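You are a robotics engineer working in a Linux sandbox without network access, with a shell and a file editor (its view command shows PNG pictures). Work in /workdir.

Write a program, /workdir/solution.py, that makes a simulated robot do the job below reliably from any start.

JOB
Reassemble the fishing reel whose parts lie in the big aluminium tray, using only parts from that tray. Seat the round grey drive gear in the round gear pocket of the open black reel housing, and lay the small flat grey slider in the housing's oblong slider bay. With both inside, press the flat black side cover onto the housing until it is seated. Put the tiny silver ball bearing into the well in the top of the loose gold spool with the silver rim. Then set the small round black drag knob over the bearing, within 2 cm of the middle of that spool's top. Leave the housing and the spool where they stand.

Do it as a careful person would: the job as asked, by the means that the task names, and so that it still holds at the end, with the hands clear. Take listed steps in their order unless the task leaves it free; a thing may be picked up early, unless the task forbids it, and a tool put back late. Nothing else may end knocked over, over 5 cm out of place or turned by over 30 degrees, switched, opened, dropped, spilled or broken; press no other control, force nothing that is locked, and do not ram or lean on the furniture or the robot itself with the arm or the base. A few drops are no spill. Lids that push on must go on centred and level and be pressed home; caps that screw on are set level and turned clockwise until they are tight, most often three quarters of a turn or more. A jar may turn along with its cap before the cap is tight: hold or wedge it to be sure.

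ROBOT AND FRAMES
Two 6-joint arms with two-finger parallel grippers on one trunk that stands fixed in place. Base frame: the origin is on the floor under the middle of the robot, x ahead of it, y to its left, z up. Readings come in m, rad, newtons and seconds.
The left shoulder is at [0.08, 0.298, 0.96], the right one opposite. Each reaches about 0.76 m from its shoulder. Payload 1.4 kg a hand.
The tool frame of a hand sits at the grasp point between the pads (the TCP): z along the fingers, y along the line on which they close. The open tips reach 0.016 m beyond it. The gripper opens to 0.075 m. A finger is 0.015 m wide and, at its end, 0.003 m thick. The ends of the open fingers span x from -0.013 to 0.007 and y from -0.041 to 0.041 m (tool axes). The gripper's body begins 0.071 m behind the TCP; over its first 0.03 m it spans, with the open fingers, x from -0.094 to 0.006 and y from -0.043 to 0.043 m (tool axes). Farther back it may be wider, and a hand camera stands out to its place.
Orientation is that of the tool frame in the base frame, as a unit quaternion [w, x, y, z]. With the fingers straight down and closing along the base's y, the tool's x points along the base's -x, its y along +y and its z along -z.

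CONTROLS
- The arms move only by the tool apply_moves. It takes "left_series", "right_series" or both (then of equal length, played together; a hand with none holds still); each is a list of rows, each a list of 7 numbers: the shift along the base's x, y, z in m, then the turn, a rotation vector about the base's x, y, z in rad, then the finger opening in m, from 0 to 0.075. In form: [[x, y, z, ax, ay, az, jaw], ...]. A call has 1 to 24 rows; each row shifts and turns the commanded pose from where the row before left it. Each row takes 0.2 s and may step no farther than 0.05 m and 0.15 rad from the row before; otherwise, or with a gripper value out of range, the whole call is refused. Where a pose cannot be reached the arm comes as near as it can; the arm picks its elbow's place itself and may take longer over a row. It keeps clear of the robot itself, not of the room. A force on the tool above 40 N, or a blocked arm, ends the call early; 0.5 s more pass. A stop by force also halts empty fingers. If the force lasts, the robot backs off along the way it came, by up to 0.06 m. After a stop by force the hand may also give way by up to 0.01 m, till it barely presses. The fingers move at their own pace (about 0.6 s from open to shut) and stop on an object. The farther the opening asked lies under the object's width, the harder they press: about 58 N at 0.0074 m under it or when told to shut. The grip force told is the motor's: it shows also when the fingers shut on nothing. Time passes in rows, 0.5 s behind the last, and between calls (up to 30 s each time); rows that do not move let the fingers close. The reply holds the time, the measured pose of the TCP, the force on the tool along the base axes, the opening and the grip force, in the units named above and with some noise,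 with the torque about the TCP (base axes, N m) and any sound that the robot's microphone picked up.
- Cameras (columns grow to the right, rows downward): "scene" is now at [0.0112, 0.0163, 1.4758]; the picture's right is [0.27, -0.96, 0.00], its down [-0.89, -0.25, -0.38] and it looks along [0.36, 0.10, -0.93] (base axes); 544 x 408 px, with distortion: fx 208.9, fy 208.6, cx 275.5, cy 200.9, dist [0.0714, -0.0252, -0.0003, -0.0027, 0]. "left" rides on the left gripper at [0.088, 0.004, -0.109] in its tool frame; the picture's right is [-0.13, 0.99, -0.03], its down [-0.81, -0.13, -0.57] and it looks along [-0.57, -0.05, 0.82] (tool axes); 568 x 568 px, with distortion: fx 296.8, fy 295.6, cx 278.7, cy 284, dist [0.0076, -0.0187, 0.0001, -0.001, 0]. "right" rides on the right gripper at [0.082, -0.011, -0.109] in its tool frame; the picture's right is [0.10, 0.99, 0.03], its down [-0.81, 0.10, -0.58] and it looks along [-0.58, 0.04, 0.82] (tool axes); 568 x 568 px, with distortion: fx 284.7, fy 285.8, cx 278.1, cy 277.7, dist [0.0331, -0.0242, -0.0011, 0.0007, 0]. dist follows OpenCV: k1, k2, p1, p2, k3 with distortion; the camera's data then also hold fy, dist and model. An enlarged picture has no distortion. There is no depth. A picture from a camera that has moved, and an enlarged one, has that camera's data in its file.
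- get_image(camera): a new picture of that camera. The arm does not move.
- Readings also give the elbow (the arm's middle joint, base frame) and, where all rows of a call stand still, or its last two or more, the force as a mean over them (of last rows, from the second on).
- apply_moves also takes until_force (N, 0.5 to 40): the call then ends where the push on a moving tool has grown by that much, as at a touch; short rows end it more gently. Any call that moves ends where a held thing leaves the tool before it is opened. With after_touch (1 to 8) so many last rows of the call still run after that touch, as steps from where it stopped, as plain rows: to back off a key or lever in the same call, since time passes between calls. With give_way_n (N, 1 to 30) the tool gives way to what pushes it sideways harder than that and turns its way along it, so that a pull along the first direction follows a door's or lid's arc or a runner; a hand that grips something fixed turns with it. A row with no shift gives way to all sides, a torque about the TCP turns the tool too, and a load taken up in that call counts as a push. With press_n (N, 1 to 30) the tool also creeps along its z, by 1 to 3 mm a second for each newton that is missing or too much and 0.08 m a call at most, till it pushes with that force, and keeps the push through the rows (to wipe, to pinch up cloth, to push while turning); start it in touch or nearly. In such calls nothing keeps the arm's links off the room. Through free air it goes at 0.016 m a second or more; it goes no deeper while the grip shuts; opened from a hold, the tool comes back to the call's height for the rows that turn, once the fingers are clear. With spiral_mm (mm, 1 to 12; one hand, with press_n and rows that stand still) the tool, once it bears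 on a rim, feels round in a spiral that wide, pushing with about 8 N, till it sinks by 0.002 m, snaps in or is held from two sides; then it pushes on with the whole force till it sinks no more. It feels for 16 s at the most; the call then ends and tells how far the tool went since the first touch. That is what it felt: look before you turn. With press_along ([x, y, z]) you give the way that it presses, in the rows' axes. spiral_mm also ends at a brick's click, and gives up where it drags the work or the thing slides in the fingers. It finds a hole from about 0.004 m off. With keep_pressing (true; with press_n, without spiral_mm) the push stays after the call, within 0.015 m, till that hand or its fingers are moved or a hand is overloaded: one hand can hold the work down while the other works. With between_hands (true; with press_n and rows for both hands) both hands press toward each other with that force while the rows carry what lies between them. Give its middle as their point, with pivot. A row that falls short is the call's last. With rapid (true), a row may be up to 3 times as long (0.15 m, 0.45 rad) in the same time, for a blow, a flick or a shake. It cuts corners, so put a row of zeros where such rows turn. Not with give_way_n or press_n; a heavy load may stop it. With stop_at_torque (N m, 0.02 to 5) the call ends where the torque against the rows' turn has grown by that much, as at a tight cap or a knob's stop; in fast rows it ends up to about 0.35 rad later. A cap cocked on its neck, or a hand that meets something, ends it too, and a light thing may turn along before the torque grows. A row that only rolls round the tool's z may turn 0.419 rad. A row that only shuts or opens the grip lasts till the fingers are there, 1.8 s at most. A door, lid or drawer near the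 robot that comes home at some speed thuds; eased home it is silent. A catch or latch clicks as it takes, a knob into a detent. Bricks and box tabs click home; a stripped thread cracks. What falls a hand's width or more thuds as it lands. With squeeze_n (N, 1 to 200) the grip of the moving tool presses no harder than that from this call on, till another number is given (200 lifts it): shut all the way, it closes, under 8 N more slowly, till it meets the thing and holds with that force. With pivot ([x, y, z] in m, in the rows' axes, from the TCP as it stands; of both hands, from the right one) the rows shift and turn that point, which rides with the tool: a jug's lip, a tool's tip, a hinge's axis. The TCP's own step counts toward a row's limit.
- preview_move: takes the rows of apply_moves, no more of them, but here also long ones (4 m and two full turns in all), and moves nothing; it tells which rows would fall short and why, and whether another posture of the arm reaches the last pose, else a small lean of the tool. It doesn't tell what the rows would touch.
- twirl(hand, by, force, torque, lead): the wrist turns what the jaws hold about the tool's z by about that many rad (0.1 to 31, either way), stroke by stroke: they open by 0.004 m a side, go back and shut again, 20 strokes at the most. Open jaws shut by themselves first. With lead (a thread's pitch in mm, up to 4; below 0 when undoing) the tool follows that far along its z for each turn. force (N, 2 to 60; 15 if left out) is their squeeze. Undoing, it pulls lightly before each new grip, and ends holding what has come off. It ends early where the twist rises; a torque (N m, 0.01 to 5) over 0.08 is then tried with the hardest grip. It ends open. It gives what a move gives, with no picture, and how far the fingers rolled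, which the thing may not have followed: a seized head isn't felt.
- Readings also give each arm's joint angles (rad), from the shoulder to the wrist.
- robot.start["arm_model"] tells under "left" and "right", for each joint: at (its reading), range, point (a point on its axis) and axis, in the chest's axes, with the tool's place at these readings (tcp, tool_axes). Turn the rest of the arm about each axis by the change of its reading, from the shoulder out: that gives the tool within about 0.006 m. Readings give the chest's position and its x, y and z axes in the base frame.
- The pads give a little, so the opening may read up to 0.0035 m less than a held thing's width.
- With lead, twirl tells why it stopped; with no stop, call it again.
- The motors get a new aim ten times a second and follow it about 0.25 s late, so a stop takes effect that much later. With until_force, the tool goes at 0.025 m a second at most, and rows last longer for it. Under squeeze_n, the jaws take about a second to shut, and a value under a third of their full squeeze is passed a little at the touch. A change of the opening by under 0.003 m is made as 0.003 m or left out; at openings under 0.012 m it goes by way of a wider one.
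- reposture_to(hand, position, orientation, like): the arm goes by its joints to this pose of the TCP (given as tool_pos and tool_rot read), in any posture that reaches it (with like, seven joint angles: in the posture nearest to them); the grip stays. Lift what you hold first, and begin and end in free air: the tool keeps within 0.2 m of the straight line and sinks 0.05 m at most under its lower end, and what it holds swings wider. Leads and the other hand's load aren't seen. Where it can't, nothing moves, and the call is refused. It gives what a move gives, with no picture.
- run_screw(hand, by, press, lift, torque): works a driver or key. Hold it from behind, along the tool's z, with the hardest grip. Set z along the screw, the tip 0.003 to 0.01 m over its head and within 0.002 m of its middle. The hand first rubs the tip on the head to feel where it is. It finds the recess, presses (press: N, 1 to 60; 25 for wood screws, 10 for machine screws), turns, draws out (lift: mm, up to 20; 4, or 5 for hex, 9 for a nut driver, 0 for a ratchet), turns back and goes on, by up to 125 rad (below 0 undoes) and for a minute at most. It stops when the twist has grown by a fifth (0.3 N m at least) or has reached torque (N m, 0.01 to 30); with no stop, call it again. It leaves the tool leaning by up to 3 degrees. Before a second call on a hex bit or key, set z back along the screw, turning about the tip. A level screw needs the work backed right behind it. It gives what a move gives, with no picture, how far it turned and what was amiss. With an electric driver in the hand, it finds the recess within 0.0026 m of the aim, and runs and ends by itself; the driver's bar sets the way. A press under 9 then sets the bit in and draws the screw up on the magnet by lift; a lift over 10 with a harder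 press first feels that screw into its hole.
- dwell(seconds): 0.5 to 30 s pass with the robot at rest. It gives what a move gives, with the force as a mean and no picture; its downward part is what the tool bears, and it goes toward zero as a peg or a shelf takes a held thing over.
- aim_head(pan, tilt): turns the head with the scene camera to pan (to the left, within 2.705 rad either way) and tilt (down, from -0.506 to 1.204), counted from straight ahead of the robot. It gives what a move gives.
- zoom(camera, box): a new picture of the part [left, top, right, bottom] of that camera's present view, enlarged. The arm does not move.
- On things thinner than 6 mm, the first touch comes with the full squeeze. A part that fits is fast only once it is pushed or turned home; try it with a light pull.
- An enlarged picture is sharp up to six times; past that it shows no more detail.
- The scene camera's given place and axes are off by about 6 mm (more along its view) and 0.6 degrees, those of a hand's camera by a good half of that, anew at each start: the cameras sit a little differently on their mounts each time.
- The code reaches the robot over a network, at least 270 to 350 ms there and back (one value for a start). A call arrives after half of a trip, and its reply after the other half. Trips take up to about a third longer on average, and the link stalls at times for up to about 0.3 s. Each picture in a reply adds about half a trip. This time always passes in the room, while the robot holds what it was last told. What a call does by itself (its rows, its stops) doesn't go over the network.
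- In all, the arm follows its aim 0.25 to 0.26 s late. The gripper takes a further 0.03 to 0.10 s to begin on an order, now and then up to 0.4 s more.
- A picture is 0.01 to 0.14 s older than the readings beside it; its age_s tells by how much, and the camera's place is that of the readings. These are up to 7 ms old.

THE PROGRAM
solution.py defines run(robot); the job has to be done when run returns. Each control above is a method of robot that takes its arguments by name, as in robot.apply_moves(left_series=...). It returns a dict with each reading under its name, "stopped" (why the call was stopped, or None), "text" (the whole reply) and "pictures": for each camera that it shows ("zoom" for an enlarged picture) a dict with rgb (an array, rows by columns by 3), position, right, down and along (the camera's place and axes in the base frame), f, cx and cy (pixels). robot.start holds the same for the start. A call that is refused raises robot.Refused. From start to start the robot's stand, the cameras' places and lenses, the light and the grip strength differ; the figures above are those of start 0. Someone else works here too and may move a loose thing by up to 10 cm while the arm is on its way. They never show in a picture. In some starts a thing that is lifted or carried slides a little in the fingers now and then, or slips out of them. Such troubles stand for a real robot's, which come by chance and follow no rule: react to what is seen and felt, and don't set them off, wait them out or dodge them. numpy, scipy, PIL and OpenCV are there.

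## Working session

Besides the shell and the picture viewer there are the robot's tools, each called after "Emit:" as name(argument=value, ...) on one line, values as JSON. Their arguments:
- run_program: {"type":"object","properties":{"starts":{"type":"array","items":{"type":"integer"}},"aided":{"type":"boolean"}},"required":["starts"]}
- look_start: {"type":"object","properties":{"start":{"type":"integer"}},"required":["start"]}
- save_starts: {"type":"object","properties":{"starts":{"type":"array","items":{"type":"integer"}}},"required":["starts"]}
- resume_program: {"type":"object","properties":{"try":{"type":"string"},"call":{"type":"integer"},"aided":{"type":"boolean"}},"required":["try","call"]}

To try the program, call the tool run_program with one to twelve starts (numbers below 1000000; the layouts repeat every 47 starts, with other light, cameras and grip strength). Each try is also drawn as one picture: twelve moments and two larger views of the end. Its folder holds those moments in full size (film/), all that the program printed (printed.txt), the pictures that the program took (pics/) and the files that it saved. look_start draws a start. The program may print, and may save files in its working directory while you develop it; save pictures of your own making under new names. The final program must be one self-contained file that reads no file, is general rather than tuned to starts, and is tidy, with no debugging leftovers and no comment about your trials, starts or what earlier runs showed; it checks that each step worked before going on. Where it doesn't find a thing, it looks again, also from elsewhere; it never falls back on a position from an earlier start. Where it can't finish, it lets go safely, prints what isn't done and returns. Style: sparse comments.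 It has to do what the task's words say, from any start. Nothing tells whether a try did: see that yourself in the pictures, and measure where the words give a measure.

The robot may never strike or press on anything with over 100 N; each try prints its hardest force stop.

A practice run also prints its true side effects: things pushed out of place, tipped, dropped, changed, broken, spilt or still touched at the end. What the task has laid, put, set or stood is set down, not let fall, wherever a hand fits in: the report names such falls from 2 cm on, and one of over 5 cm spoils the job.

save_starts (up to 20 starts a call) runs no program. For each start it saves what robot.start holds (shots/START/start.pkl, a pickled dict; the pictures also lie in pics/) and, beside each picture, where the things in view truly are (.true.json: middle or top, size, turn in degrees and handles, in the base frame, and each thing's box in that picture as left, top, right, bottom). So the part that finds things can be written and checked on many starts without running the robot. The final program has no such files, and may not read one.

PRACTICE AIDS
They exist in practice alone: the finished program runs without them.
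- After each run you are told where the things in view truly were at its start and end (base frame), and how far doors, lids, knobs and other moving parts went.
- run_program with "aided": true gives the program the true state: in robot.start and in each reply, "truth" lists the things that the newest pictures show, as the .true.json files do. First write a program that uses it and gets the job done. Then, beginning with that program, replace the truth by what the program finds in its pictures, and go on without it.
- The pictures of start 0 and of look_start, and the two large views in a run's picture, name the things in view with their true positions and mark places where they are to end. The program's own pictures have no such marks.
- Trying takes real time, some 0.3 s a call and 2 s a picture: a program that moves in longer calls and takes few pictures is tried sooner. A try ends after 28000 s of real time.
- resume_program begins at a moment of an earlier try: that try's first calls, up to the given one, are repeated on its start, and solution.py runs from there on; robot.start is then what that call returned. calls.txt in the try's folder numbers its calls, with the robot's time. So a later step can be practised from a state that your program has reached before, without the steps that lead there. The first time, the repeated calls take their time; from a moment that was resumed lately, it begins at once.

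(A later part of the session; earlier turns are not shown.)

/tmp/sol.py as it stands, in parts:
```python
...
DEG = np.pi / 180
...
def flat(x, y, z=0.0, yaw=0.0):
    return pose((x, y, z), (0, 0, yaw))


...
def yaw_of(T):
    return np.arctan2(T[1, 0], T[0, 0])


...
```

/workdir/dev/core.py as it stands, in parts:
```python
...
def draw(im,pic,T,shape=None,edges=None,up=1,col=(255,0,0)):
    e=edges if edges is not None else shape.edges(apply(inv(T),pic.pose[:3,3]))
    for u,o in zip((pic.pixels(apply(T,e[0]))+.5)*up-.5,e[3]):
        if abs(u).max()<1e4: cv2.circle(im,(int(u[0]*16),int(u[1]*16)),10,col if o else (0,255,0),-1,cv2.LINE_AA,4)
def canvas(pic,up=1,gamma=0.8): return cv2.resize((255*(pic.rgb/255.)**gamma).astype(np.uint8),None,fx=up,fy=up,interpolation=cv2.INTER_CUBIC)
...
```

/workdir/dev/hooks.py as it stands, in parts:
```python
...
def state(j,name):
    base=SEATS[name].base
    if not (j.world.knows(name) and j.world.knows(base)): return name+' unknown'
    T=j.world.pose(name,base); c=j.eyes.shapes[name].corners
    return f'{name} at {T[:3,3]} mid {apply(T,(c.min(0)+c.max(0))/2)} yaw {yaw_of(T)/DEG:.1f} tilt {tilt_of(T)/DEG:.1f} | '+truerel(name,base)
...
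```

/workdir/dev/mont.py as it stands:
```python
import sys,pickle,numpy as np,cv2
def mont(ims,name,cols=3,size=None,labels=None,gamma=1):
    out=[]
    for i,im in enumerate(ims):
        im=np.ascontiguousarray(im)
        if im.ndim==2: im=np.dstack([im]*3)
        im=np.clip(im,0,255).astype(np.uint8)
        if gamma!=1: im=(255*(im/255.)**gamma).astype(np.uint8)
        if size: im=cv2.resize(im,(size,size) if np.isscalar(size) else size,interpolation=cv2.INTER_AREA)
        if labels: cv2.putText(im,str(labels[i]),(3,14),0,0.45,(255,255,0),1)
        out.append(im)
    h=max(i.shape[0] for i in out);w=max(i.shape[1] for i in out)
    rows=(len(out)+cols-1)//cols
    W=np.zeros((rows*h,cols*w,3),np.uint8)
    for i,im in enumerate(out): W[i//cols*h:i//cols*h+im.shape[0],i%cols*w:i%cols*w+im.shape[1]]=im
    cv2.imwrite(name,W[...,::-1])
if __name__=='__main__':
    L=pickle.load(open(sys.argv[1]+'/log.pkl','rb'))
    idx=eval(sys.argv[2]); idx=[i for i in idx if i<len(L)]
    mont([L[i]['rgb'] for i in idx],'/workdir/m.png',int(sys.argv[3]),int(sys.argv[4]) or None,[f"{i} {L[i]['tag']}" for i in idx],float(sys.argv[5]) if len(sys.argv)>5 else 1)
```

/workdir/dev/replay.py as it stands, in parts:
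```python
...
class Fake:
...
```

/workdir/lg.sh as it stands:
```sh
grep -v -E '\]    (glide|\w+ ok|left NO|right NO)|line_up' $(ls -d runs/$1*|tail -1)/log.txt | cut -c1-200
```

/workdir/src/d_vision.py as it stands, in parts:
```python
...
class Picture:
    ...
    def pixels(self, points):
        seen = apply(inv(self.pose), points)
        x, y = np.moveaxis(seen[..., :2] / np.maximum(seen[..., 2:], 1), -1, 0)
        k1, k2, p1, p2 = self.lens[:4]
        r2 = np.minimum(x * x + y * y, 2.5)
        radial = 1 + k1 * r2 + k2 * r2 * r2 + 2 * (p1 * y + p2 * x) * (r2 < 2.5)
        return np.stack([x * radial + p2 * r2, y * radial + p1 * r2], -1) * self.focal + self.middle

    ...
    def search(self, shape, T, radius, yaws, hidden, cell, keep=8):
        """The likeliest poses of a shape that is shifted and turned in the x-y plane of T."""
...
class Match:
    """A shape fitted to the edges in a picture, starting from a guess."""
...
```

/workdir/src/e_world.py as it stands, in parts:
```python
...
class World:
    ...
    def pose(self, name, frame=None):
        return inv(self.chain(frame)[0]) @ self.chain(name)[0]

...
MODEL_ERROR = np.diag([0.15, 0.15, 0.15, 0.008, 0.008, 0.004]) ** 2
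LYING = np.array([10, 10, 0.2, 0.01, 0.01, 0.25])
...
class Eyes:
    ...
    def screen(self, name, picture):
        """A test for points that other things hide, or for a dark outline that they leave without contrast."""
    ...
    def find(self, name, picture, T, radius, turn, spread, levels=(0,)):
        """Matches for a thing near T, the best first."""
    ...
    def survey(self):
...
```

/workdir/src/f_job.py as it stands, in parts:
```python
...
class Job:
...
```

```bash
cd /workdir && ls dev runs; cat dev/rec.py dev/ed.py dev/core.py dev/ov.py dev/replay.py; sh lg.sh 025 | tail -90
```

```text
dev:
__pycache__
ba.py
base.py
core.py
eba.py
eba2.py
ed.py
errfit.py
fric.py
heldtest.py
hooks.py
kin.py
lay.py
lib.py
mont.py
ov.py
pick.py
pics.py
rec.py
replay.py
shapes.py
stiff.py
t_all.py
t_data.py
t_gear.py
t_ins.py
t_probe.py
t_settle.py
t_spiral.py

runs:
004_start5
005_start5
006_start37
007_start37
008_start1
009_start1
010_start6
011_start1
011_start6
012_start6
013_start1
013_start6
015_start1
015_start3
016_start0
017_start2
018_start0
019_start0
020_start4
021_start4
022_start4
023_start4
024_start4
025_start5
replay
import pickle,time,numpy as np
class Rec:
    """Records every call and reply."""
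    def __init__(s,robot):
        s._r=robot; s.start=robot.start; s.Refused=robot.Refused; s.f=open('rec.pkl','wb'); s.T={}; s.n=0; s.note('start',{},robot.start)
    def note(s,name,k,r):
        t=r.get('truth') or []
        if isinstance(t,dict): t=t.get('things',[])
        for x in t: s.T[x['name']]=x
        pickle.dump((name,k,dict(r)),s.f); s.f.flush(); s.last=r
    def __getattr__(s,name):
        def f(**k):
            r=getattr(s._r,name)(**k); s.n+=1; s.note(name,k,r); return r
        return f
    def at(s,n): t=s.T[n]; return np.array(t.get('centre',t.get('top')))*1000
def load(path):
    out=[];f=open(path+'/rec.pkl','rb')
    while True:
        try: out.append(pickle.load(f))
        except Exception: return out
def sub(f,a,b):
    import glob
    f=(glob.glob('/workdir/src/'+f+'_*')+[f])[0]; s=open(f).read(); assert a in s,(f,a); open(f,'w').write(s.replace(a,b))
def between(f,a,b,new):
    import glob
    f=(glob.glob('/workdir/src/'+f+'_*')+[f])[0]; s=open(f).read(); i=s.index(a); j=s.index(b,i+1) if b else len(s); open(f,'w').write(s[:i]+new+s[j:])
import glob,sys
sys.path.insert(0,'/workdir/dev')
for _f in sorted(glob.glob('/workdir/src/*.py')): exec(compile(open(_f).read(),_f,'exec'))
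from rec import load
from mont import mont
from pics import pics
import time,pickle
np.set_printoptions(precision=2,suppress=True,linewidth=200)
def draw(im,pic,T,shape=None,edges=None,up=1,col=(255,0,0)):
    e=edges if edges is not None else shape.edges(apply(inv(T),pic.pose[:3,3]))
    for u,o in zip((pic.pixels(apply(T,e[0]))+.5)*up-.5,e[3]):
        if abs(u).max()<1e4: cv2.circle(im,(int(u[0]*16),int(u[1]*16)),10,col if o else (0,255,0),-1,cv2.LINE_AA,4)
def canvas(pic,up=1,gamma=0.8): return cv2.resize((255*(pic.rgb/255.)**gamma).astype(np.uint8),None,fx=up,fy=up,interpolation=cv2.INTER_CUBIC)
NAMES={'main drive gear':'gear','gear pocket':'housing','oscillation slider':'slider','reel side cover':'cover','large ball bearing':'bearing','gold spool':'spool','loose drag knob':'knob','aluminium work tray':'tray'}
import sys,glob,cv2; sys.path.insert(0,'/workdir/dev')
from mont import mont
from rec import load
d=sorted(glob.glob('/workdir/runs/'+sys.argv[1]+'*'))[-1]; ims=[];R=None; ns=sys.argv[2].split(',')
for n in ns:
    if n[0]=='r':
        R=R or load(d); ims.append(255*(list(R[int(n[1:])][2]['pictures'].values())[0]['rgb']/255.)**0.55)
    else: ims.append(cv2.imread(f'{d}/ov/{int(n):04d}.jpg')[...,::-1])
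mont(ims,'/workdir/m.png',int(sys.argv[3]) if len(sys.argv)>3 else 3,int(sys.argv[4]) if len(sys.argv)>4 else None,ns)
"""python3 dev/replay.py RUN : replays recorded replies through the present solution.py"""
import sys,glob,os,runpy; sys.path.insert(0,'/workdir/dev')
from rec import load
class End(BaseException): pass
class Fake:
    class Refused(Exception): pass
    def __init__(s,run,upto=10**9):
        s.R=load(sorted(glob.glob('/workdir/runs/'+run+'*'))[-1]); s.start=s.R[0][2]; s.i=0; s.upto=upto
    def __getattr__(s,name):
        def f(**k):
            pic=name in('zoom','get_image')
            if s.i+1>=min(len(s.R),s.upto): raise End
            if pic:
                s.i+=1
                while s.R[s.i][0] not in('zoom','get_image'): s.i+=1
                r=s.R[s.i][2]; p=list(r['pictures'].values())[0]; return {**r,'pictures':{'zoom':p,k['camera']:p}}
            if s.R[s.i+1][0] not in('zoom','get_image'): s.i+=1; s.move=s.R[s.i][2]
            return s.move
        return f
if __name__=='__main__':
    f=Fake(sys.argv[1],int(sys.argv[2]) if len(sys.argv)>2 else 10**9); os.makedirs('/workdir/runs/replay',exist_ok=True); os.chdir('/workdir/runs/replay')
    try: runpy.run_path('/workdir/solution.py')['run'](f)
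    except End: pass
[40] release gear right housing t=126
[43] S gear at [0.2 0.5 3.4] mid [ 0.1  0.6 11.7] yaw 158.3 tilt 0.7 | true mid [ 0.  -0.  10.6] yaw -138 tilt 0 base [466.  115.  770.4] -115.0
[43] survey t=144
[47] R True gear at [0.1 0.5 3.3] mid [ 0.1  0.6 11.7] yaw 158.1 tilt 0.6 | true mid [ 0.  -0.  10.6] yaw -138 tilt 0 base [466.  115.  770.4] -115.0
[47] plan slider t=152
[47]   plan 2.4 left housing [-18.5   1.5] [ 24.   -1.1 -24.4]
[47] pick slider t=153
[47] bring left t=153
[53] S spot in tool [26.6  2.2 59.9] tips 53.9 gap 26.0
[55] S spot in tool [ 9.2 -2.  34.5] tips 23.6 gap 26.0
[62] S spot in tool [ 7.3  1.3 21.3] tips 10.8 gap 26.0
[64] S spot in tool [ 5.9 -0.6 21.4] tips 10.2 gap 26.0
[66] S spot in tool [ 3.3  0.7 14.2] tips 2.6 gap 26.0
[68] S spot in tool [ 4.2  0.3 14.1] tips 2.9 gap 16.7
[70] S spot in tool [ 4.2  0.3 14.1] tips 2.9 gap 16.7
[70] place slider t=197
[72] S slider at [-17.8   4.4  28.2] mid [-18.1   4.8  32.4] yaw 0.0 tilt 0.7 | true mid [-18.2   3.6  32.6] yaw -1 tilt 2 base [466.  115.  770.4] -115.0
[77] S slider at [-18.    0.7  21. ] mid [-18.3   1.1  25.2] yaw -0.2 tilt 0.2 | true mid [-17.9   0.5  24.6] yaw -2 tilt 1 base [466.  115.  770.4] -115.0
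[79] S slider at [-17.5   1.2  10.2] mid [-17.9   1.7  14.4] yaw 0.0 tilt 0.5 | true mid [-17.9   0.5  14.6] yaw -1 tilt 0 base [466.  115.  770.4] -115.0
[79] release slider left housing t=229
[82] S slider at [-16.5   1.5   7.5] mid [-16.9   2.   11.7] yaw -8.5 tilt 2.8 | true mid [-16.6   1.7  11.6] yaw -3 tilt 0 base [466.  117.  770.4] -117.0
[82] survey t=253
[86] R True slider at [-16.4   1.6   7.4] mid [-16.9   2.   11.5] yaw -7.9 tilt 2.8 | true mid [-16.6   1.7  11.6] yaw -3 tilt 0 base [466.  117.  770.4] -117.0
[86] plan cover t=261
[86]   plan 0.4 left housing [0. 0.] [  4.    2.3 -26.2]
[86] pick cover t=261
[86] bring left t=261
[90] S spot in tool [ 9.4 -1.8 69.1] tips 56.9 gap 64.7
[92] S spot in tool [ 2.7 -0.6 35.8] tips 23.3 gap 64.7
[95] S spot in tool [ 3.2 -0.9 23.4] tips 10.9 gap 64.7
[97] S spot in tool [ 3.   1.5 12.7] tips 0.2 gap 64.7
[99] S spot in tool [ 2.7  0.1 12.8] tips 0.3 gap 55.0
[101] S spot in tool [ 2.8  0.  12.7] tips 0.2 gap 55.0
[101] place cover t=328
[103] S cover at [ 3.2  1.8 27.3] mid [-7.6  4.6 32.8] yaw 0.0 tilt 0.5 | true mid [-8.1  4.9 30.6] yaw 0 tilt 1 base [466.  117.  770.4] -117.0
[110] S cover at [ 0.2  1.2 23.7] mid [-10.6   4.1  29.3] yaw 0.0 tilt 0.3 | true mid [-11.2   4.4  27.6] yaw 0 tilt 0 base [466.  117.  770.4] -117.0
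[112] S cover at [-0.5 -0.4 25.1] mid [-11.2   2.5  30.7] yaw -0.0 tilt 0.3 | true mid [-11.7   3.   28.6] yaw 0 tilt 0 base [466.  117.  770.4] -117.0
[116]    housing MOVED sc 0.89 sh 0.64 chi 0 d [ 1.   1.2 -0.   0.2  0.2  3.2]
[116] S cover at [-0.5 -0.8 17.7] mid [-11.1   2.7  23.2] yaw -3.2 tilt 0.2 | true mid [-11.1   2.7  21.6] yaw -3 tilt 0 base [467.  116.  770.4] -114.0
[122] S cover at [ 0.5 -0.4 23.6] mid [-10.2   2.5  29.1] yaw -0.1 tilt 0.2 | true mid [-9.7  2.2 27.6] yaw 0 tilt 0 base [467.  116.  770.4] -114.0
[126] S cover at [-0.2  0.1 17.3] mid [-10.9   2.9  22.8] yaw 0.2 tilt 0.1 | true mid [-10.2   3.1  21.6] yaw 0 tilt 0 base [467.  116.  770.4] -114.0
[126] release cover left housing t=448
[129] S cover at [-0.   0.2 16.5] mid [-10.8   3.1  22.1] yaw 0.2 tilt 0.1 | true mid [-10.2   3.1  20.6] yaw 0 tilt 0 base [467.  116.  770.4] -114.0
[129] press_cover t=465
[129] bring left t=466
[133] S cover at [ 0.   0.1 16.7] mid [-10.8   2.9  22.2] yaw 0.3 tilt 0.1 | true mid [-10.2   3.1  20.6] yaw 0 tilt 0 base [467.  116.  770.4] -114.0
[136] S cover at [-0.   0.1 16.8] mid [-10.8   2.9  22.3] yaw 0.3 tilt 0.1 | true mid [-10.2   3.1  20.6] yaw 0 tilt 0 base [467.  116.  770.4] -114.0
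[138]    press [-0.3 -0.  -0.5  0.1  0.   0.1] [ 1.  -0.2  9.5] []
[139] S cover at [ 0.1  0.  16.5] mid [-10.7   2.8  22. ] yaw 0.3 tilt 0.2 | true mid [-10.2   3.1  20.6] yaw 0 tilt 0 base [467.  116.  770.4] -114.0
[140]    press [ 0.4  0.8 -1.3  0.1  0.1  0.2] [-3.   0.2 12. ] ['heard: snap']
[141] S cover at [ 0.  -0.1 16.1] mid [-10.8   2.7  21.6] yaw 0.3 tilt 0.4 | true mid [-10.2   3.1  19.6] yaw 0 tilt 0 base [467.  116.  770.4] -114.0
[142]    press [-0.2 -0.7 -0.4  0.  -0.  -0. ] [ 2.7  0.5 18.7] []
[143] S cover at [ 0.  -0.2 15.9] mid [-10.8   2.7  21.4] yaw 0.3 tilt 0.5 | true mid [-10.2   3.1  19.6] yaw 0 tilt 0 base [467.  116.  770.4] -114.0
[144]    press [ 0.  -0.7 -0.4 -0.   0.1  0. ] [ 3.4 -1.1 20.3] []
[145] S cover at [ 0.  -0.2 15.7] mid [-10.8   2.6  21.2] yaw 0.3 tilt 0.6 | true mid [-10.2   3.1  19.6] yaw 0 tilt 0 base [467.  116.  770.4] -114.0
[146]    press [-0.5 -0.5 -0.2 -0.1 -0.1  0. ] [ 1.2  0.8 23.9] []
[147] S cover at [ 0.  -0.2 15.6] mid [-10.8   2.6  21.1] yaw 0.3 tilt 0.6 | true mid [-10.2   3.1  19.6] yaw 0 tilt 0 base [467.  116.  770.4] -114.0
[148]    press [-1.8  0.6 -1.3  0.3  0.8 -0. ] [-0.2  0.6 26.7] []
[149] S cover at [ 0.  -0.2 15.5] mid [-10.8   2.6  20.9] yaw 0.3 tilt 0.6 | true mid [-10.2   3.1  19.6] yaw 0 tilt 0 base [467.  116.  770.4] -114.0
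[150]    press [-1.1  0.3 -3.1  0.1  0.4  0. ] [ 1.7  0.4 27. ] []
[151] S cover at [ 0.  -0.4 15.3] mid [-10.8   2.5  20.7] yaw 0.2 tilt 0.9 | true mid [-10.2   3.1  19.6] yaw 0 tilt 0 base [467.  116.  770.4] -114.0
[152]    press [-0.8 -0.1 -1.2 -0.   0.  -0. ] [ 3.7 -2.1 31.2] []
[153] S cover at [ 0.1 -0.5 15.2] mid [-10.8   2.4  20.6] yaw 0.2 tilt 1.2 | true mid [-10.2   3.1  19.6] yaw 0 tilt 0 base [467.  116.  770.4] -114.0
[155]    knob NO sc -0.06 sh 0.53 chi -1 d [ 0.2 -0.  -0.1  0.   0.  -0.1]
[155]    housing MOVED sc 0.59 sh 0.69 chi 4 d [ 2.7  6.9  0.5 -0.7 -0.4 -0.6]
[155]    cover MOVED sc 0.83 sh 0.62 chi 6 d [-2.5 -1.1  7.1  2.3  0.2  0.3]
[155] S cover at [-2.4 -1.2 21.8] mid [-13.2   1.4  27.3] yaw 0.5 tilt 1.4 | true mid [-10.2   3.1  19.6] yaw 1 tilt 0 base [467.  116.  770.4] -114.0
[155] survey t=784
[159]    housing MOVED sc 0.85 sh 0.80 chi 2 d [-2.9 -5.1  0.2  0.3 -0.  -0.1]
[159]    cover MOVED sc 0.88 sh 0.58 chi 2 d [ 3.9 -0.9 -2.5 -1.   0.   0.1]
[159] R False cover at [ 1.5 -2.1 19.4] mid [-9.3  0.7 24.9] yaw 0.5 tilt 0.5 | true mid [-10.2   3.1  19.6] yaw 1 tilt 0 base [467.  116.  770.4] -114.0
[159] plan bearing t=792
[159]   plan 0.0 left spool [0. 0.] [  4.  -46.4 -27.1]
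[159] pick bearing t=795
[159] bring left t=795
[163] S spot in tool [ 1.3  1.3 67.5] tips 54.0 gap 20.0
[165] S spot in tool [ 4.3  0.  38.8] tips 25.5 gap 20.0
[169] S spot in tool [ 0.8 -0.2 20. ] tips 6.6 gap 20.0
[171] S spot in tool [ 1.5  0.1 19.9] tips 6.5 gap 20.0
[175] S spot in tool [ 1.4 -0.1 14.6] tips 1.2 gap 20.0
[177] S spot in tool [ 1.5 -0.  14.6] tips 1.2 gap 9.9
[179] S spot in tool [ 1.5 -0.  14.6] tips 1.2 gap 9.9
[179] place bearing t=933
[182] S bearing at [ 2.  -2.2 43.1] mid [ 2.  -2.2 45.1] yaw 13.3 tilt 0.8 | true mid [ 1.  -1.  46.1] yaw 168 tilt 1 base [306.  170.  770.9] -89.0
[184] S bearing at [ 0.3  0.3 36.6] mid [ 0.3  0.3 38.6] yaw 13.5 tilt 0.1 | true mid [-1.   1.  40.1] yaw 169 tilt 1 base [306.  170.  770.9] -89.0
[186] S bearing at [-1.4  0.4 31.6] mid [-1.4  0.4 33.6] yaw 13.5 tilt 0.2 | true mid [-3.   1.  35.1] yaw 169 tilt 1 base [306.  170.  770.9] -89.0
[186] release bearing left spool t=954
[189]    bearing NO sc 0.00 sh 0.00 chi -1 d [ 0.  0.  0. -0.  0.  0.]
[189]    bearing NO sc 0.36 sh 0.43 chi -1 d [-11.1  11.2  -5.9   5.4   9.2   0.5]
[189] S bearing at [-1.4  0.4 23. ] mid [-1.4  0.4 25. ] yaw 13.5 tilt 0.0 | true mid [-3.   1.  25.1] yaw 169 tilt 0 base [306.  170.  770.9] -89.0
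```

```bash
cd /workdir && python3 dev/ov.py 025 141,153,155,184,186,189 3 520
```

```text
(no output)
```

View /workdir/m.png

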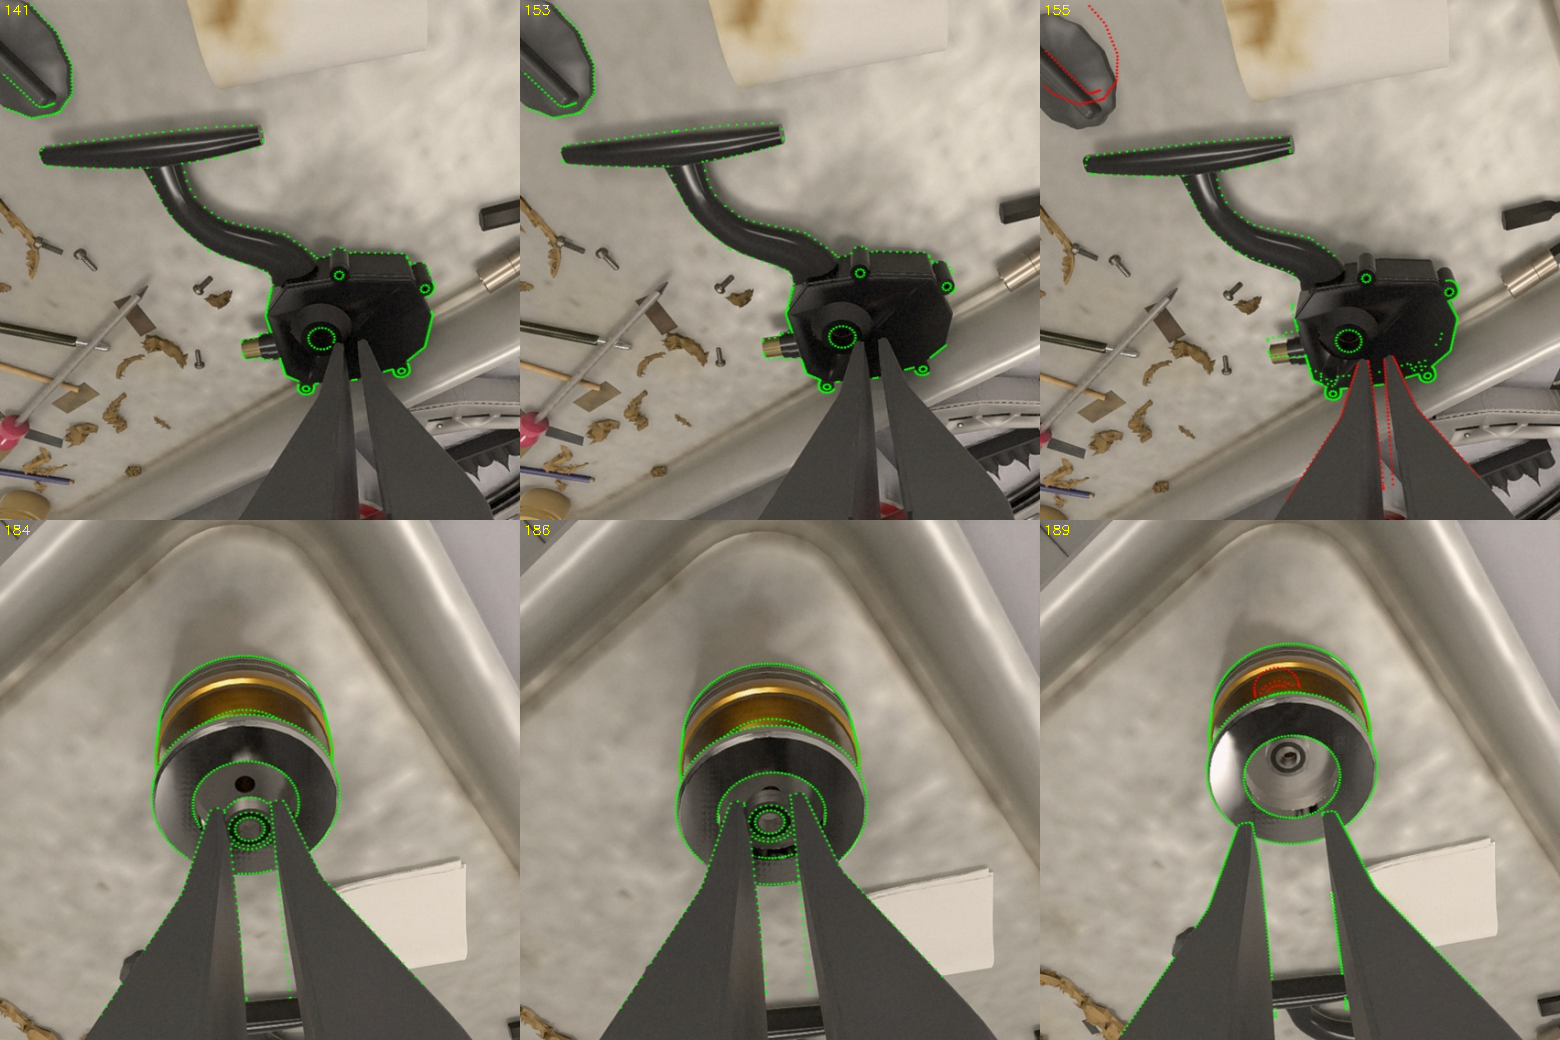

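```bash
cd /workdir && for r in 016 017 018 020 025; do echo == $r; grep -E '^\[[0-9]\] +(tray|housing|cover|spool|knob|gear|slider|bearing) ' runs/${r}_*/log.txt | awk '{printf "%s %s %s; ", $2,$3,$5}'; echo; done; grep -E '^\[(47|86|159)\]' runs/025*/log.txt | cut -c1-110; python3 -m cProfile -s cumtime dev/replay.py 025 90 2>&1 | head -45 | cut -c1-140
```

```text
== 016
tray ok 0.96; housing ok 0.73; cover NO 0.16; cover NO 0.13; cover NO 0.10; spool ok 0.65; knob ok 0.89; gear ok 0.64; slider ok 0.58; bearing ok 0.70; gear [505. 774.]; 
== 017
tray ok 0.96; housing ok 0.85; cover ok 0.83; spool ok 0.73; knob ok 0.86; gear ok 0.77; slider ok 0.58; bearing ok 0.73; gear [509. 763.]; 
== 018
tray ok 0.96; housing ok 0.73; cover NO 0.16; cover NO 0.12; spool ok 0.65; knob ok 0.88; gear ok 0.74; slider ok 0.57; bearing ok 0.69; gear [505. 774.]; 
== 020
tray ok 0.97; housing ok 0.85; cover ok 0.85; spool ok 0.74; knob ok 0.86; gear ok 0.77; slider ok 0.63; bearing ok 0.70; gear [ -148.; 
== 025
tray ok 0.97; housing ok 0.83; cover ok 0.81; spool ok 0.80; knob ok 0.80; gear ok 0.62; slider ok 0.64; bearing ok 0.75; gear [489. 779.]; 
[47]    housing ok sc 0.84 sh 1.00 chi 1 d [ 0.2  0.   0.8  0.1 -0.   0.1]
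[47]    cover ok sc 0.83 sh 1.00 chi 1 d [ 0.2 -1.1  2.5  0.6  0.2 -0.1]
[47]    spool ok sc 0.76 sh 1.00 chi 1 d [-0.6 -0.2  1.1 -0.3  0.4  0.4]
[47]    knob ok sc 0.83 sh 1.00 chi 1 d [-0.2  0.5  0.2 -0.1  0.1 -0.1]
[47]    gear ok sc 0.75 sh 0.65 chi 0 d [ 0.1 -0.1  0.  -0.1 -0.2 -0.5]
[47]    slider ok sc 0.64 sh 1.00 chi 0 d [ 0.1  0.1  0.  -0.1  0.   0.2]
[47]    bearing ok sc 0.68 sh 1.00 chi 0 d [ 0.  -0.  -0.  -0.   0.1  1.7]
[47] R True gear at [0.1 0.5 3.3] mid [ 0.1  0.6 11.7] yaw 158.1 tilt 0.6 | true mid [ 0.  -0.  10.6] yaw -138
[47] plan slider t=152
[47]   plan 2.4 left housing [-18.5   1.5] [ 24.   -1.1 -24.4]
[47] pick slider t=153
[47] bring left t=153
[86]    housing ok sc 0.84 sh 1.00 chi 10 d [-1.5 -0.5  0.5  0.1 -0.2 -0.9]
[86]    cover ok sc 0.82 sh 1.00 chi 2 d [-0.2  0.   1.7  0.4  0.2 -0. ]
[86]    spool ok sc 0.79 sh 1.00 chi 2 d [ 0.5  0.1  0.6 -0.3  0.4  0.4]
[86]    knob ok sc 0.69 sh 1.00 chi 1 d [ 0.  -0.4  0.1 -0.   0.1 -0.4]
[86]    gear ok sc 0.70 sh 0.42 chi 2 d [-0.3  0.4 -0.2 -0.1 -0.1  0.2]
[86]    slider ok sc 0.42 sh 0.84 chi 1 d [ 0.1  0.1 -0.2  0.9 -0.1  1. ]
[86]    bearing ok sc 0.69 sh 1.00 chi 0 d [-0.2  0.2 -0.1  0.  -0.1 -0.6]
[86] R True slider at [-16.4   1.6   7.4] mid [-16.9   2.   11.5] yaw -7.9 tilt 2.8 | true mid [-16.6   1.7  1
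[86] plan cover t=261
[86]   plan 0.4 left housing [0. 0.] [  4.    2.3 -26.2]
[86] pick cover t=261
[86] bring left t=261
[159]    housing MOVED sc 0.85 sh 0.80 chi 2 d [-2.9 -5.1  0.2  0.3 -0.  -0.1]
[159]    cover MOVED sc 0.88 sh 0.58 chi 2 d [ 3.9 -0.9 -2.5 -1.   0.   0.1]
[159]    spool ok sc 0.78 sh 1.00 chi 0 d [-0.4 -0.   0.4 -0.2  0.3  0.2]
[159]    knob ok sc 0.82 sh 1.00 chi 0 d [-0.5 -0.   0.  -0.   0.1  0. ]
[159]    bearing ok sc 0.66 sh 1.00 chi 0 d [-0.1 -0.1 -0.1  0.  -0.1 -0.6]
[159] R False cover at [ 1.5 -2.1 19.4] mid [-9.3  0.7 24.9] yaw 0.5 tilt 0.5 | true mid [-10.2   3.1  19.6] y
[159] plan bearing t=792
[159]   plan 0.0 left spool [0. 0.] [  4.  -46.4 -27.1]
[159] pick bearing t=795
[159] bring left t=795
         19294955 function calls (19220902 primitive calls) in 48.776 seconds

   Ordered by: cumulative time

   ncalls  tottime  percall  cumtime  percall filename:lineno(function)
    379/1    0.003    0.000   48.777   48.777 {built-in method builtins.exec}
        1    0.000    0.000   48.777   48.777 replay.py:1(<module>)
        1    0.000    0.000   48.282   48.282 solution.py:1286(run)
    21/11    0.001    0.000   47.999    4.364 solution.py:1249(g)
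      234    0.006    0.000   30.251    0.129 solution.py:764(match)
       75    0.017    0.000   29.591    0.395 solution.py:746(find)
      931    0.407    0.000   29.164    0.031 solution.py:535(__init__)
       25    0.001    0.000   25.820    1.033 solution.py:802(follow)
       23    0.000    0.000   23.164    1.007 solution.py:1280(see)
       23    0.002    0.000   23.115    1.005 solution.py:1088(see)
       23    0.002    0.000   23.113    1.005 solution.py:792(look)
       45    0.003    0.000   22.971    0.510 solution.py:780(confirm)
     6704    2.493    0.000   19.138    0.003 solution.py:456(edge_offsets)
        3    0.000    0.000   16.085    5.362 solution.py:1115(pick)
     7623    0.072    0.000   13.447    0.002 solution.py:449(sample)
        3    0.000    0.000   12.941    4.314 solution.py:1083(survey)
        3    0.000    0.000   12.870    4.290 solution.py:849(survey)
        2    0.000    0.000   11.980    5.990 solution.py:1150(place)
      144    0.002    0.000    8.377    0.058 solution.py:776(track)
       80    0.169    0.002    7.667    0.096 solution.py:482(search)
52619/44830    0.019    0.000    7.446    0.000 {built-in method builtins.max}
      535    0.002    0.000    7.425    0.014 solution.py:774(<genexpr>)
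   200187    7.115    0.000    7.139    0.000 solution.py:44(apply)
     9731    3.222    0.000    7.139    0.001 solution.py:434(pixels)
        3    0.001    0.000    6.991    2.330 solution.py:968(plan)
        8    0.002    0.000    6.936    0.867 solution.py:950(holds)
29781/11339    0.007    0.000    6.935    0.001 {built-in method builtins.min}
      900    0.003    0.000    6.932    0.008 solution.py:958(<genexpr>)
      666    0.011    0.000    6.886    0.010 solution.py:937(cost)
        5    0.000    0.000    6.505    1.301 solution.py:1103(line_up)
    21816    2.286    0.000    6.119    0.000 solution.py:121(hit)
        7    0.001    0.000    5.800    0.829 solution.py:835(seek)
     2585    0.399    0.000    5.027    0.002 solution.py:136(edges)
     2006    0.142    0.000    4.640    0.002 solution.py:328(solve)
      816    4.592    0.006    4.592    0.006 {matchTemplate}
        3    0.000    0.000    4.344    1.448 solution.py:1059(bring)
    21016    0.935    0.000    3.796    0.000 solution.py:312(forward)
   389633    3.637    0.000    3.637    0.000 {method 'reduce' of 'numpy.ufunc' objects}
     7703    3.511    0.000    3.511    0.000 {GaussianBlur}
    78197    1.047    0.000    3.359    0.000 numeric.py:1556(cross)
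```

```bash
cd /workdir && ls runs/018_start0/ov | head -3; python3 dev/ov.py 018 $(ls runs/018_start0/ov | sed -n 2p | sed 's/.jpg//') 1 800
```

```text
0007.jpg
0008.jpg
0011.jpg
```

View /workdir/m.png

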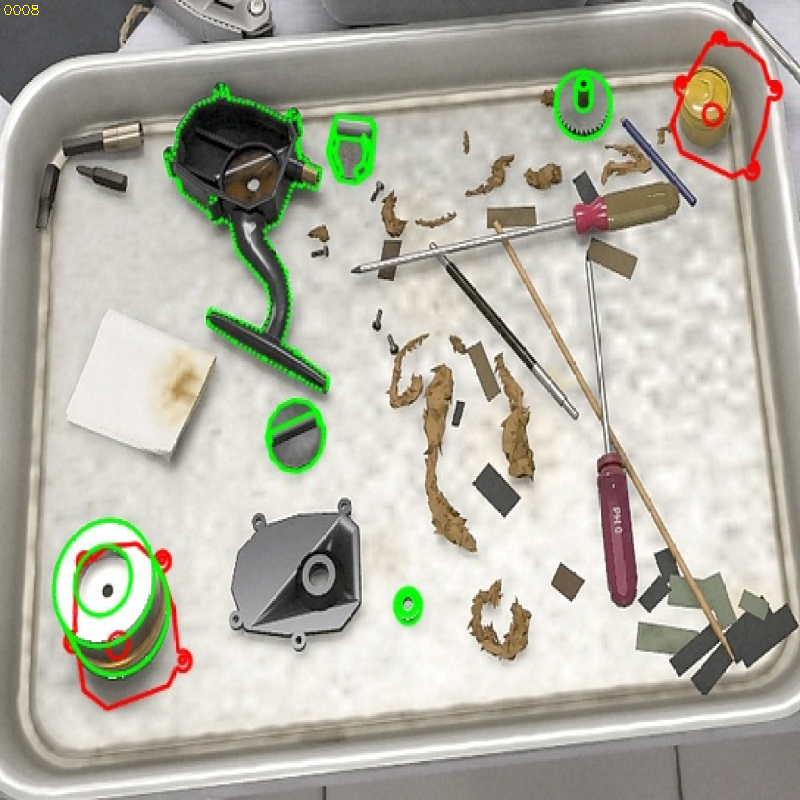

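```bash
cd /workdir && for r in 018 019; do python3 dev/replay.py $r 10; grep -E '^\[[0-9]\] +(tray|housing|cover|spool|knob|gear|slider|bearing) ' runs/replay/log.txt | awk '{printf "%s %s %s; ", $2,$3,$5}'; echo; done
```

```text
tray ok 0.96; housing ok 0.73; cover NO 0.19; cover NO 0.12; spool ok 0.65; knob ok 0.88; gear ok 0.65; slider ok 0.57; bearing ok 0.69; gear [505. 774.]; 
tray ok 0.96; housing ok 0.73; cover NO 0.19; cover NO 0.12; spool ok 0.65; knob ok 0.88; gear ok 0.65; slider ok 0.57; bearing ok 0.69; gear [505. 774.]; 
```

```bash
cd /workdir && cat > /tmp/a.py <<'E'
from dev.core import *
from replay import Fake
f=Fake('018'); j=Job(f); j.survey(); w=j.world; e=j.eyes; p=e.overview
p.pose=w.pose(p.frame)
middle = w.pose("floor") @ flat(*w.pose("tray")[:2, 3])
true=w.pose('housing')@flat(84,-130,0,26*DEG)
print(true[:3,3],yaw_of(true)/DEG)
sh=e.shapes['cover']
for m in e.find('cover',p,middle,175,np.pi,np.diag(LYING**2)+MODEL_ERROR): print(m.pose[:3,3],yaw_of(m.pose)/DEG,m.score,m.share)
m=Match(p,sh,true,true,np.diag(LYING**2)+MODEL_ERROR,e.screen('cover',p),4); print(m.pose[:3,3],yaw_of(m.pose)/DEG,m.score,m.share)
im=canvas(p,2); draw(im,p,m.pose,sh,up=2); cv2.imwrite('m.png',im[500:,100:700,::-1])
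E
PYTHONPATH=. python3 /tmp/a.py; grep -h '^\[8\] gear' runs/018*/log.txt
```

```text
[8] gear [505. -13. 774.] y64.0 t0; housing [474. 145. 768.] y-111.0 tNone; slider [489.  99. 769.] y-97.0 t0; bearing [312.  66. 767.] y-108.0 t0; spool [310. 190. 781.] y-85.0 t0; knob [374. 118. 770.] y-159.0 t0Traceback (most recent call last):
  File "/tmp/a.py", line 1, in <module>
    from dev.core import *
  File "/workdir/dev/core.py", line 3, in <module>
    for _f in sorted(glob.glob('/workdir/src/*.py')): exec(compile(open(_f).read(),_f,'exec'))
                                                      ~~~~^^^^^^^^^^^^^^^^^^^^^^^^^^^^^^^^^^^^
  File "/workdir/src/a_head.py", line 9, in <module>
    import cv2
ModuleNotFoundError: No module named 'cv2'
```

View /workdir/m.png

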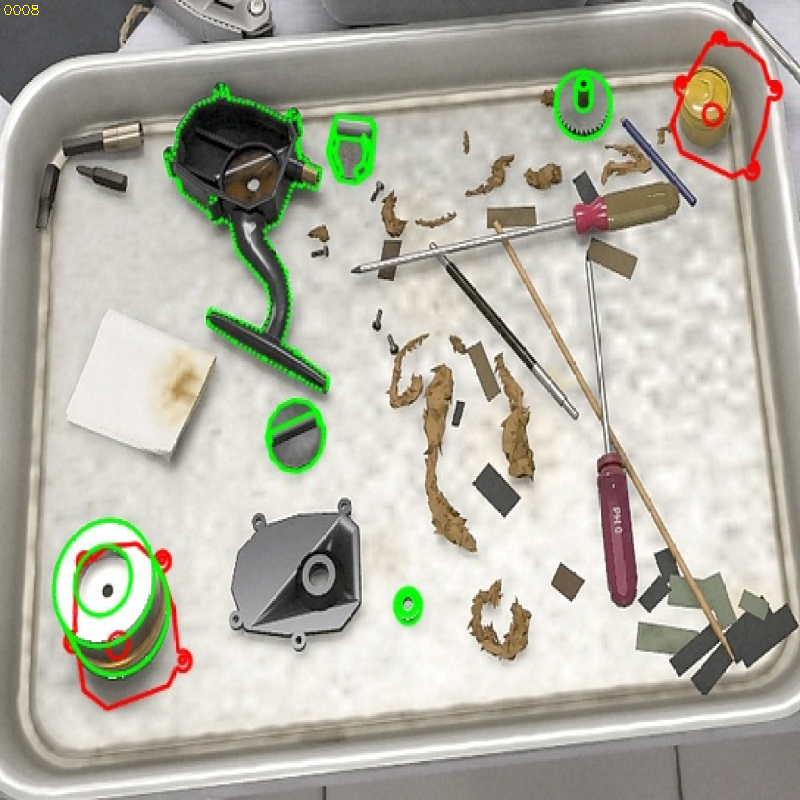

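```bash
cd /workdir && python3 - < /tmp/a.py
```

```text
[317.24 120.72 742.92] -84.46531067663103
[514.99 -79.   743.16] -40.597921261558085 0.13527058 1.0
[499.82 -79.56 743.15] -0.6668435945505882 0.12887107 1.0
[510.81 -80.95 743.15] -47.94369501852706 0.12788276 1.0
[494.12 -70.8  743.15] 156.74797890662 0.12075718 1.0
[500.37 -73.86 743.17] 174.4000052406298 0.11887446 1.0
[514.64 -76.99 743.14] 2.100573621798517 0.11143613 1.0
[510.42 -78.44 743.15] 2.3882060170206834 0.097935155 1.0
[492.96 253.25 743.17] 114.78448980617296 0.054404177 1.0
[317.42 120.73 742.91] -81.93319336546774 -0.04939036 1.0
```

View /workdir/m.png

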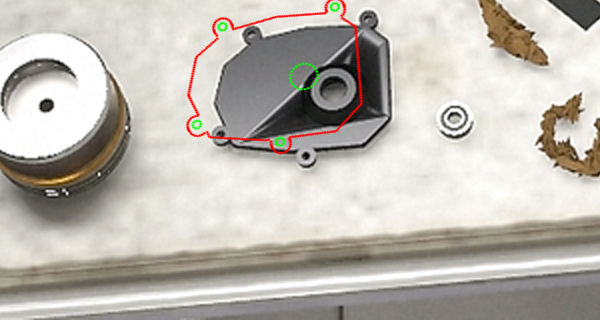

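```bash
cd /workdir && cat dev/lay.py; python3 - <<'E'
from dev.core import *
from replay import Fake
for r in ('018','017','020','025'):
    f=Fake(r); j=Job(f); j.survey(); w=j.world
    print(r,w.pose('floor')[2,3],w.pose('tray')[:3,3],w.state[w.slots['scene camera']])
    for t in f.R[f.i][2]['truth']:
        if any(k in t['name'] for k in ('cover','tray','housing')): print('  ',{k:v for k,v in t.items() if k!='box'})
E
```

```text
import sys,json; sys.path.insert(0,'/workdir')
from dev.core import *
def things(s):
    T={}
    for f in glob.glob(f'/workdir/shots/{s}/pics/*.true.json'):
        for t in json.load(open(f))['things']:
            if t['name'] in NAMES: T[NAMES[t['name']]]=flat(*np.array(t.get('centre',t.get('top')))[:2]*1000,0,t['yaw']*DEG)
    return T
if __name__=='__main__':
    for s in range(47):
        T=things(s); f=lambda a,b:(lambda M:f'{M[0,3]:.0f},{M[1,3]:.0f},{yaw_of(M)/DEG:.0f}')(inv(T[b])@T[a]) if a in T and b in T else '-'
        print(s,'sl',f('slider','housing'),'g',f('gear','housing'),'c',f('cover','housing'),'t',f('housing','tray'),end=' | ' if s%2==0 else '\n')
018 743.1526158213753 [385.67  78.06 742.11] [ 0.11 -1.06 -2.59 -0.01 -0.    0.  ]
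   {'name': 'open reel housing', 'centre': [0.451, 0.138, 0.774], 'size': [0.107, 0.093, 0.017], 'yaw': -111.0, 'tilt': 0, 'foot_top_z': [0.765, 0.783]}
017 746.5733260920923 [411.59  16.86 745.44] [-0.15 -0.62 -2.29  0.    0.   -0.  ]
   {'name': 'open reel housing', 'centre': [0.46, 0.081, 0.763], 'size': [0.107, 0.093, 0.017], 'yaw': -113.0, 'tilt': 0, 'foot_top_z': [0.754, 0.772]}
020 750.7351266542555 [407.05 -49.28 749.83] [-0.12 -0.17 -1.97  0.01  0.   -0.  ]
   {'name': 'open reel housing', 'centre': [0.47, 0.01, 0.766], 'size': [0.107, 0.093, 0.017], 'yaw': -122.0, 'tilt': 0, 'foot_top_z': [0.757, 0.775]}
025 761.4752774199667 [383.94  36.15 760.76] [ 0.09  0.11  0.2   0.   -0.    0.  ]
   {'name': 'open reel housing', 'centre': [0.443, 0.11, 0.779], 'size': [0.107, 0.093, 0.017], 'yaw': -115.0, 'tilt': 0, 'foot_top_z': [0.77, 0.788]}
```

```bash
cd /workdir && cat >> /tmp/a.py <<'E'
hid=e.screen('cover',p)
for rad in (30,175):
  for T0 in (true,middle):
    print(rad,[(T[:2,3],round(yaw_of(T)/DEG)) for T in p.search(sh,T0,rad,np.arange(-52,53)*0.06,hid,0.8)[:3]])
T=p.search(sh,true,30,np.arange(-5,6)*0.06,hid,0.8)[0]
m=Match(p,sh,T,T,np.diag(LYING**2)+MODEL_ERROR,hid,2); print(m.pose[:3,3],yaw_of(m.pose)/DEG,m.score,m.share)
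print(sh.radius,p.size,p.grey.max(),p.rgb.dtype)
E
python3 - < /tmp/a.py | tail -7
```

```text
[317.42 120.73 742.91] -81.93319336546774 -0.04939036 1.0
30 [(array([309.18, 112.71]), -81), (array([314.6 , 114.84]), -71), (array([312.75, 109.03]), -81)]
30 [(array([402.47,  48.46]), -48), (array([368.07,  82.86]), 162), (array([360.87,  53.26]), 127)]
175 [(array([309.18, 112.71]), -81), (array([480.41, 245.04]), 104), (array([314.6 , 114.84]), -71)]
175 [(array([514.47, -78.74]), -41), (array([510.47, -81.14]), -48), (array([510.47, -77.94]), 3)]
[310.15 112.5  742.89] -81.38531004847164 0.21208979 1.0
40.454595132614614 [544 410] 255.0 uint8
```

```bash
cd /workdir && cat >> /tmp/a.py <<'E'
im=canvas(p,6); draw(im,p,m.pose,sh,up=6); a=im[1500:2100,850:1650]
f2=Fake('017'); j2=Job(f2); j2.survey(); p2=j2.eyes.overview; p2.pose=j2.world.pose(p2.frame)
im=canvas(p2,6); T=j2.world.pose('cover'); draw(im,p2,T,sh,up=6); u,v=(p2.pixels(T[:3,3])*6).astype(int); b=im[v-300:v+300,u-500:u+300]
cv2.imwrite('m.png',np.hstack([a,b])[...,::-1])
for t in f.R[f.i][2]['truth']: print(t['name'],t.get('centre'),t.get('size'),t.get('tilt'))
E
python3 - < /tmp/a.py | tail -n +18 | cut -c1-110
```

```text
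gear pocket None [0.028, 0.028] None
oscillation slider [0.489, 0.099, 0.769] [0.022, 0.027, 0.008] 0
slider bay None [0.027, 0.031] None
open reel housing [0.451, 0.138, 0.774] [0.107, 0.093, 0.017] 0
large ball bearing [0.312, 0.066, 0.767] [0.011, 0.011, 0.004] 0
gold spool well None [0.024, 0.024] None
loose drag knob [0.374, 0.118, 0.77] [0.025, 0.025, 0.01] 0
gold spool [0.31, 0.19, 0.781] [0.043, 0.043, 0.032] 0
green handled pliers handle [0.365, -0.287, 0.768] None None
green handled pliers [0.374, -0.276, 0.768] [0.107, 0.023, 0.01] 1
small blue pliers handle [0.386, -0.246, 0.767] None None
small blue pliers [0.396, -0.237, 0.767] [0.099, 0.02, 0.008] 1
stubby screwdriver [0.353, -0.17, 0.775] [0.077, 0.024, 0.024] 2
yellow lined reel crank [0.464, 0.288, 0.776] None None
claw hammer [0.455, -0.316, 0.774] [0.248, 0.088, 0.022] 0
```

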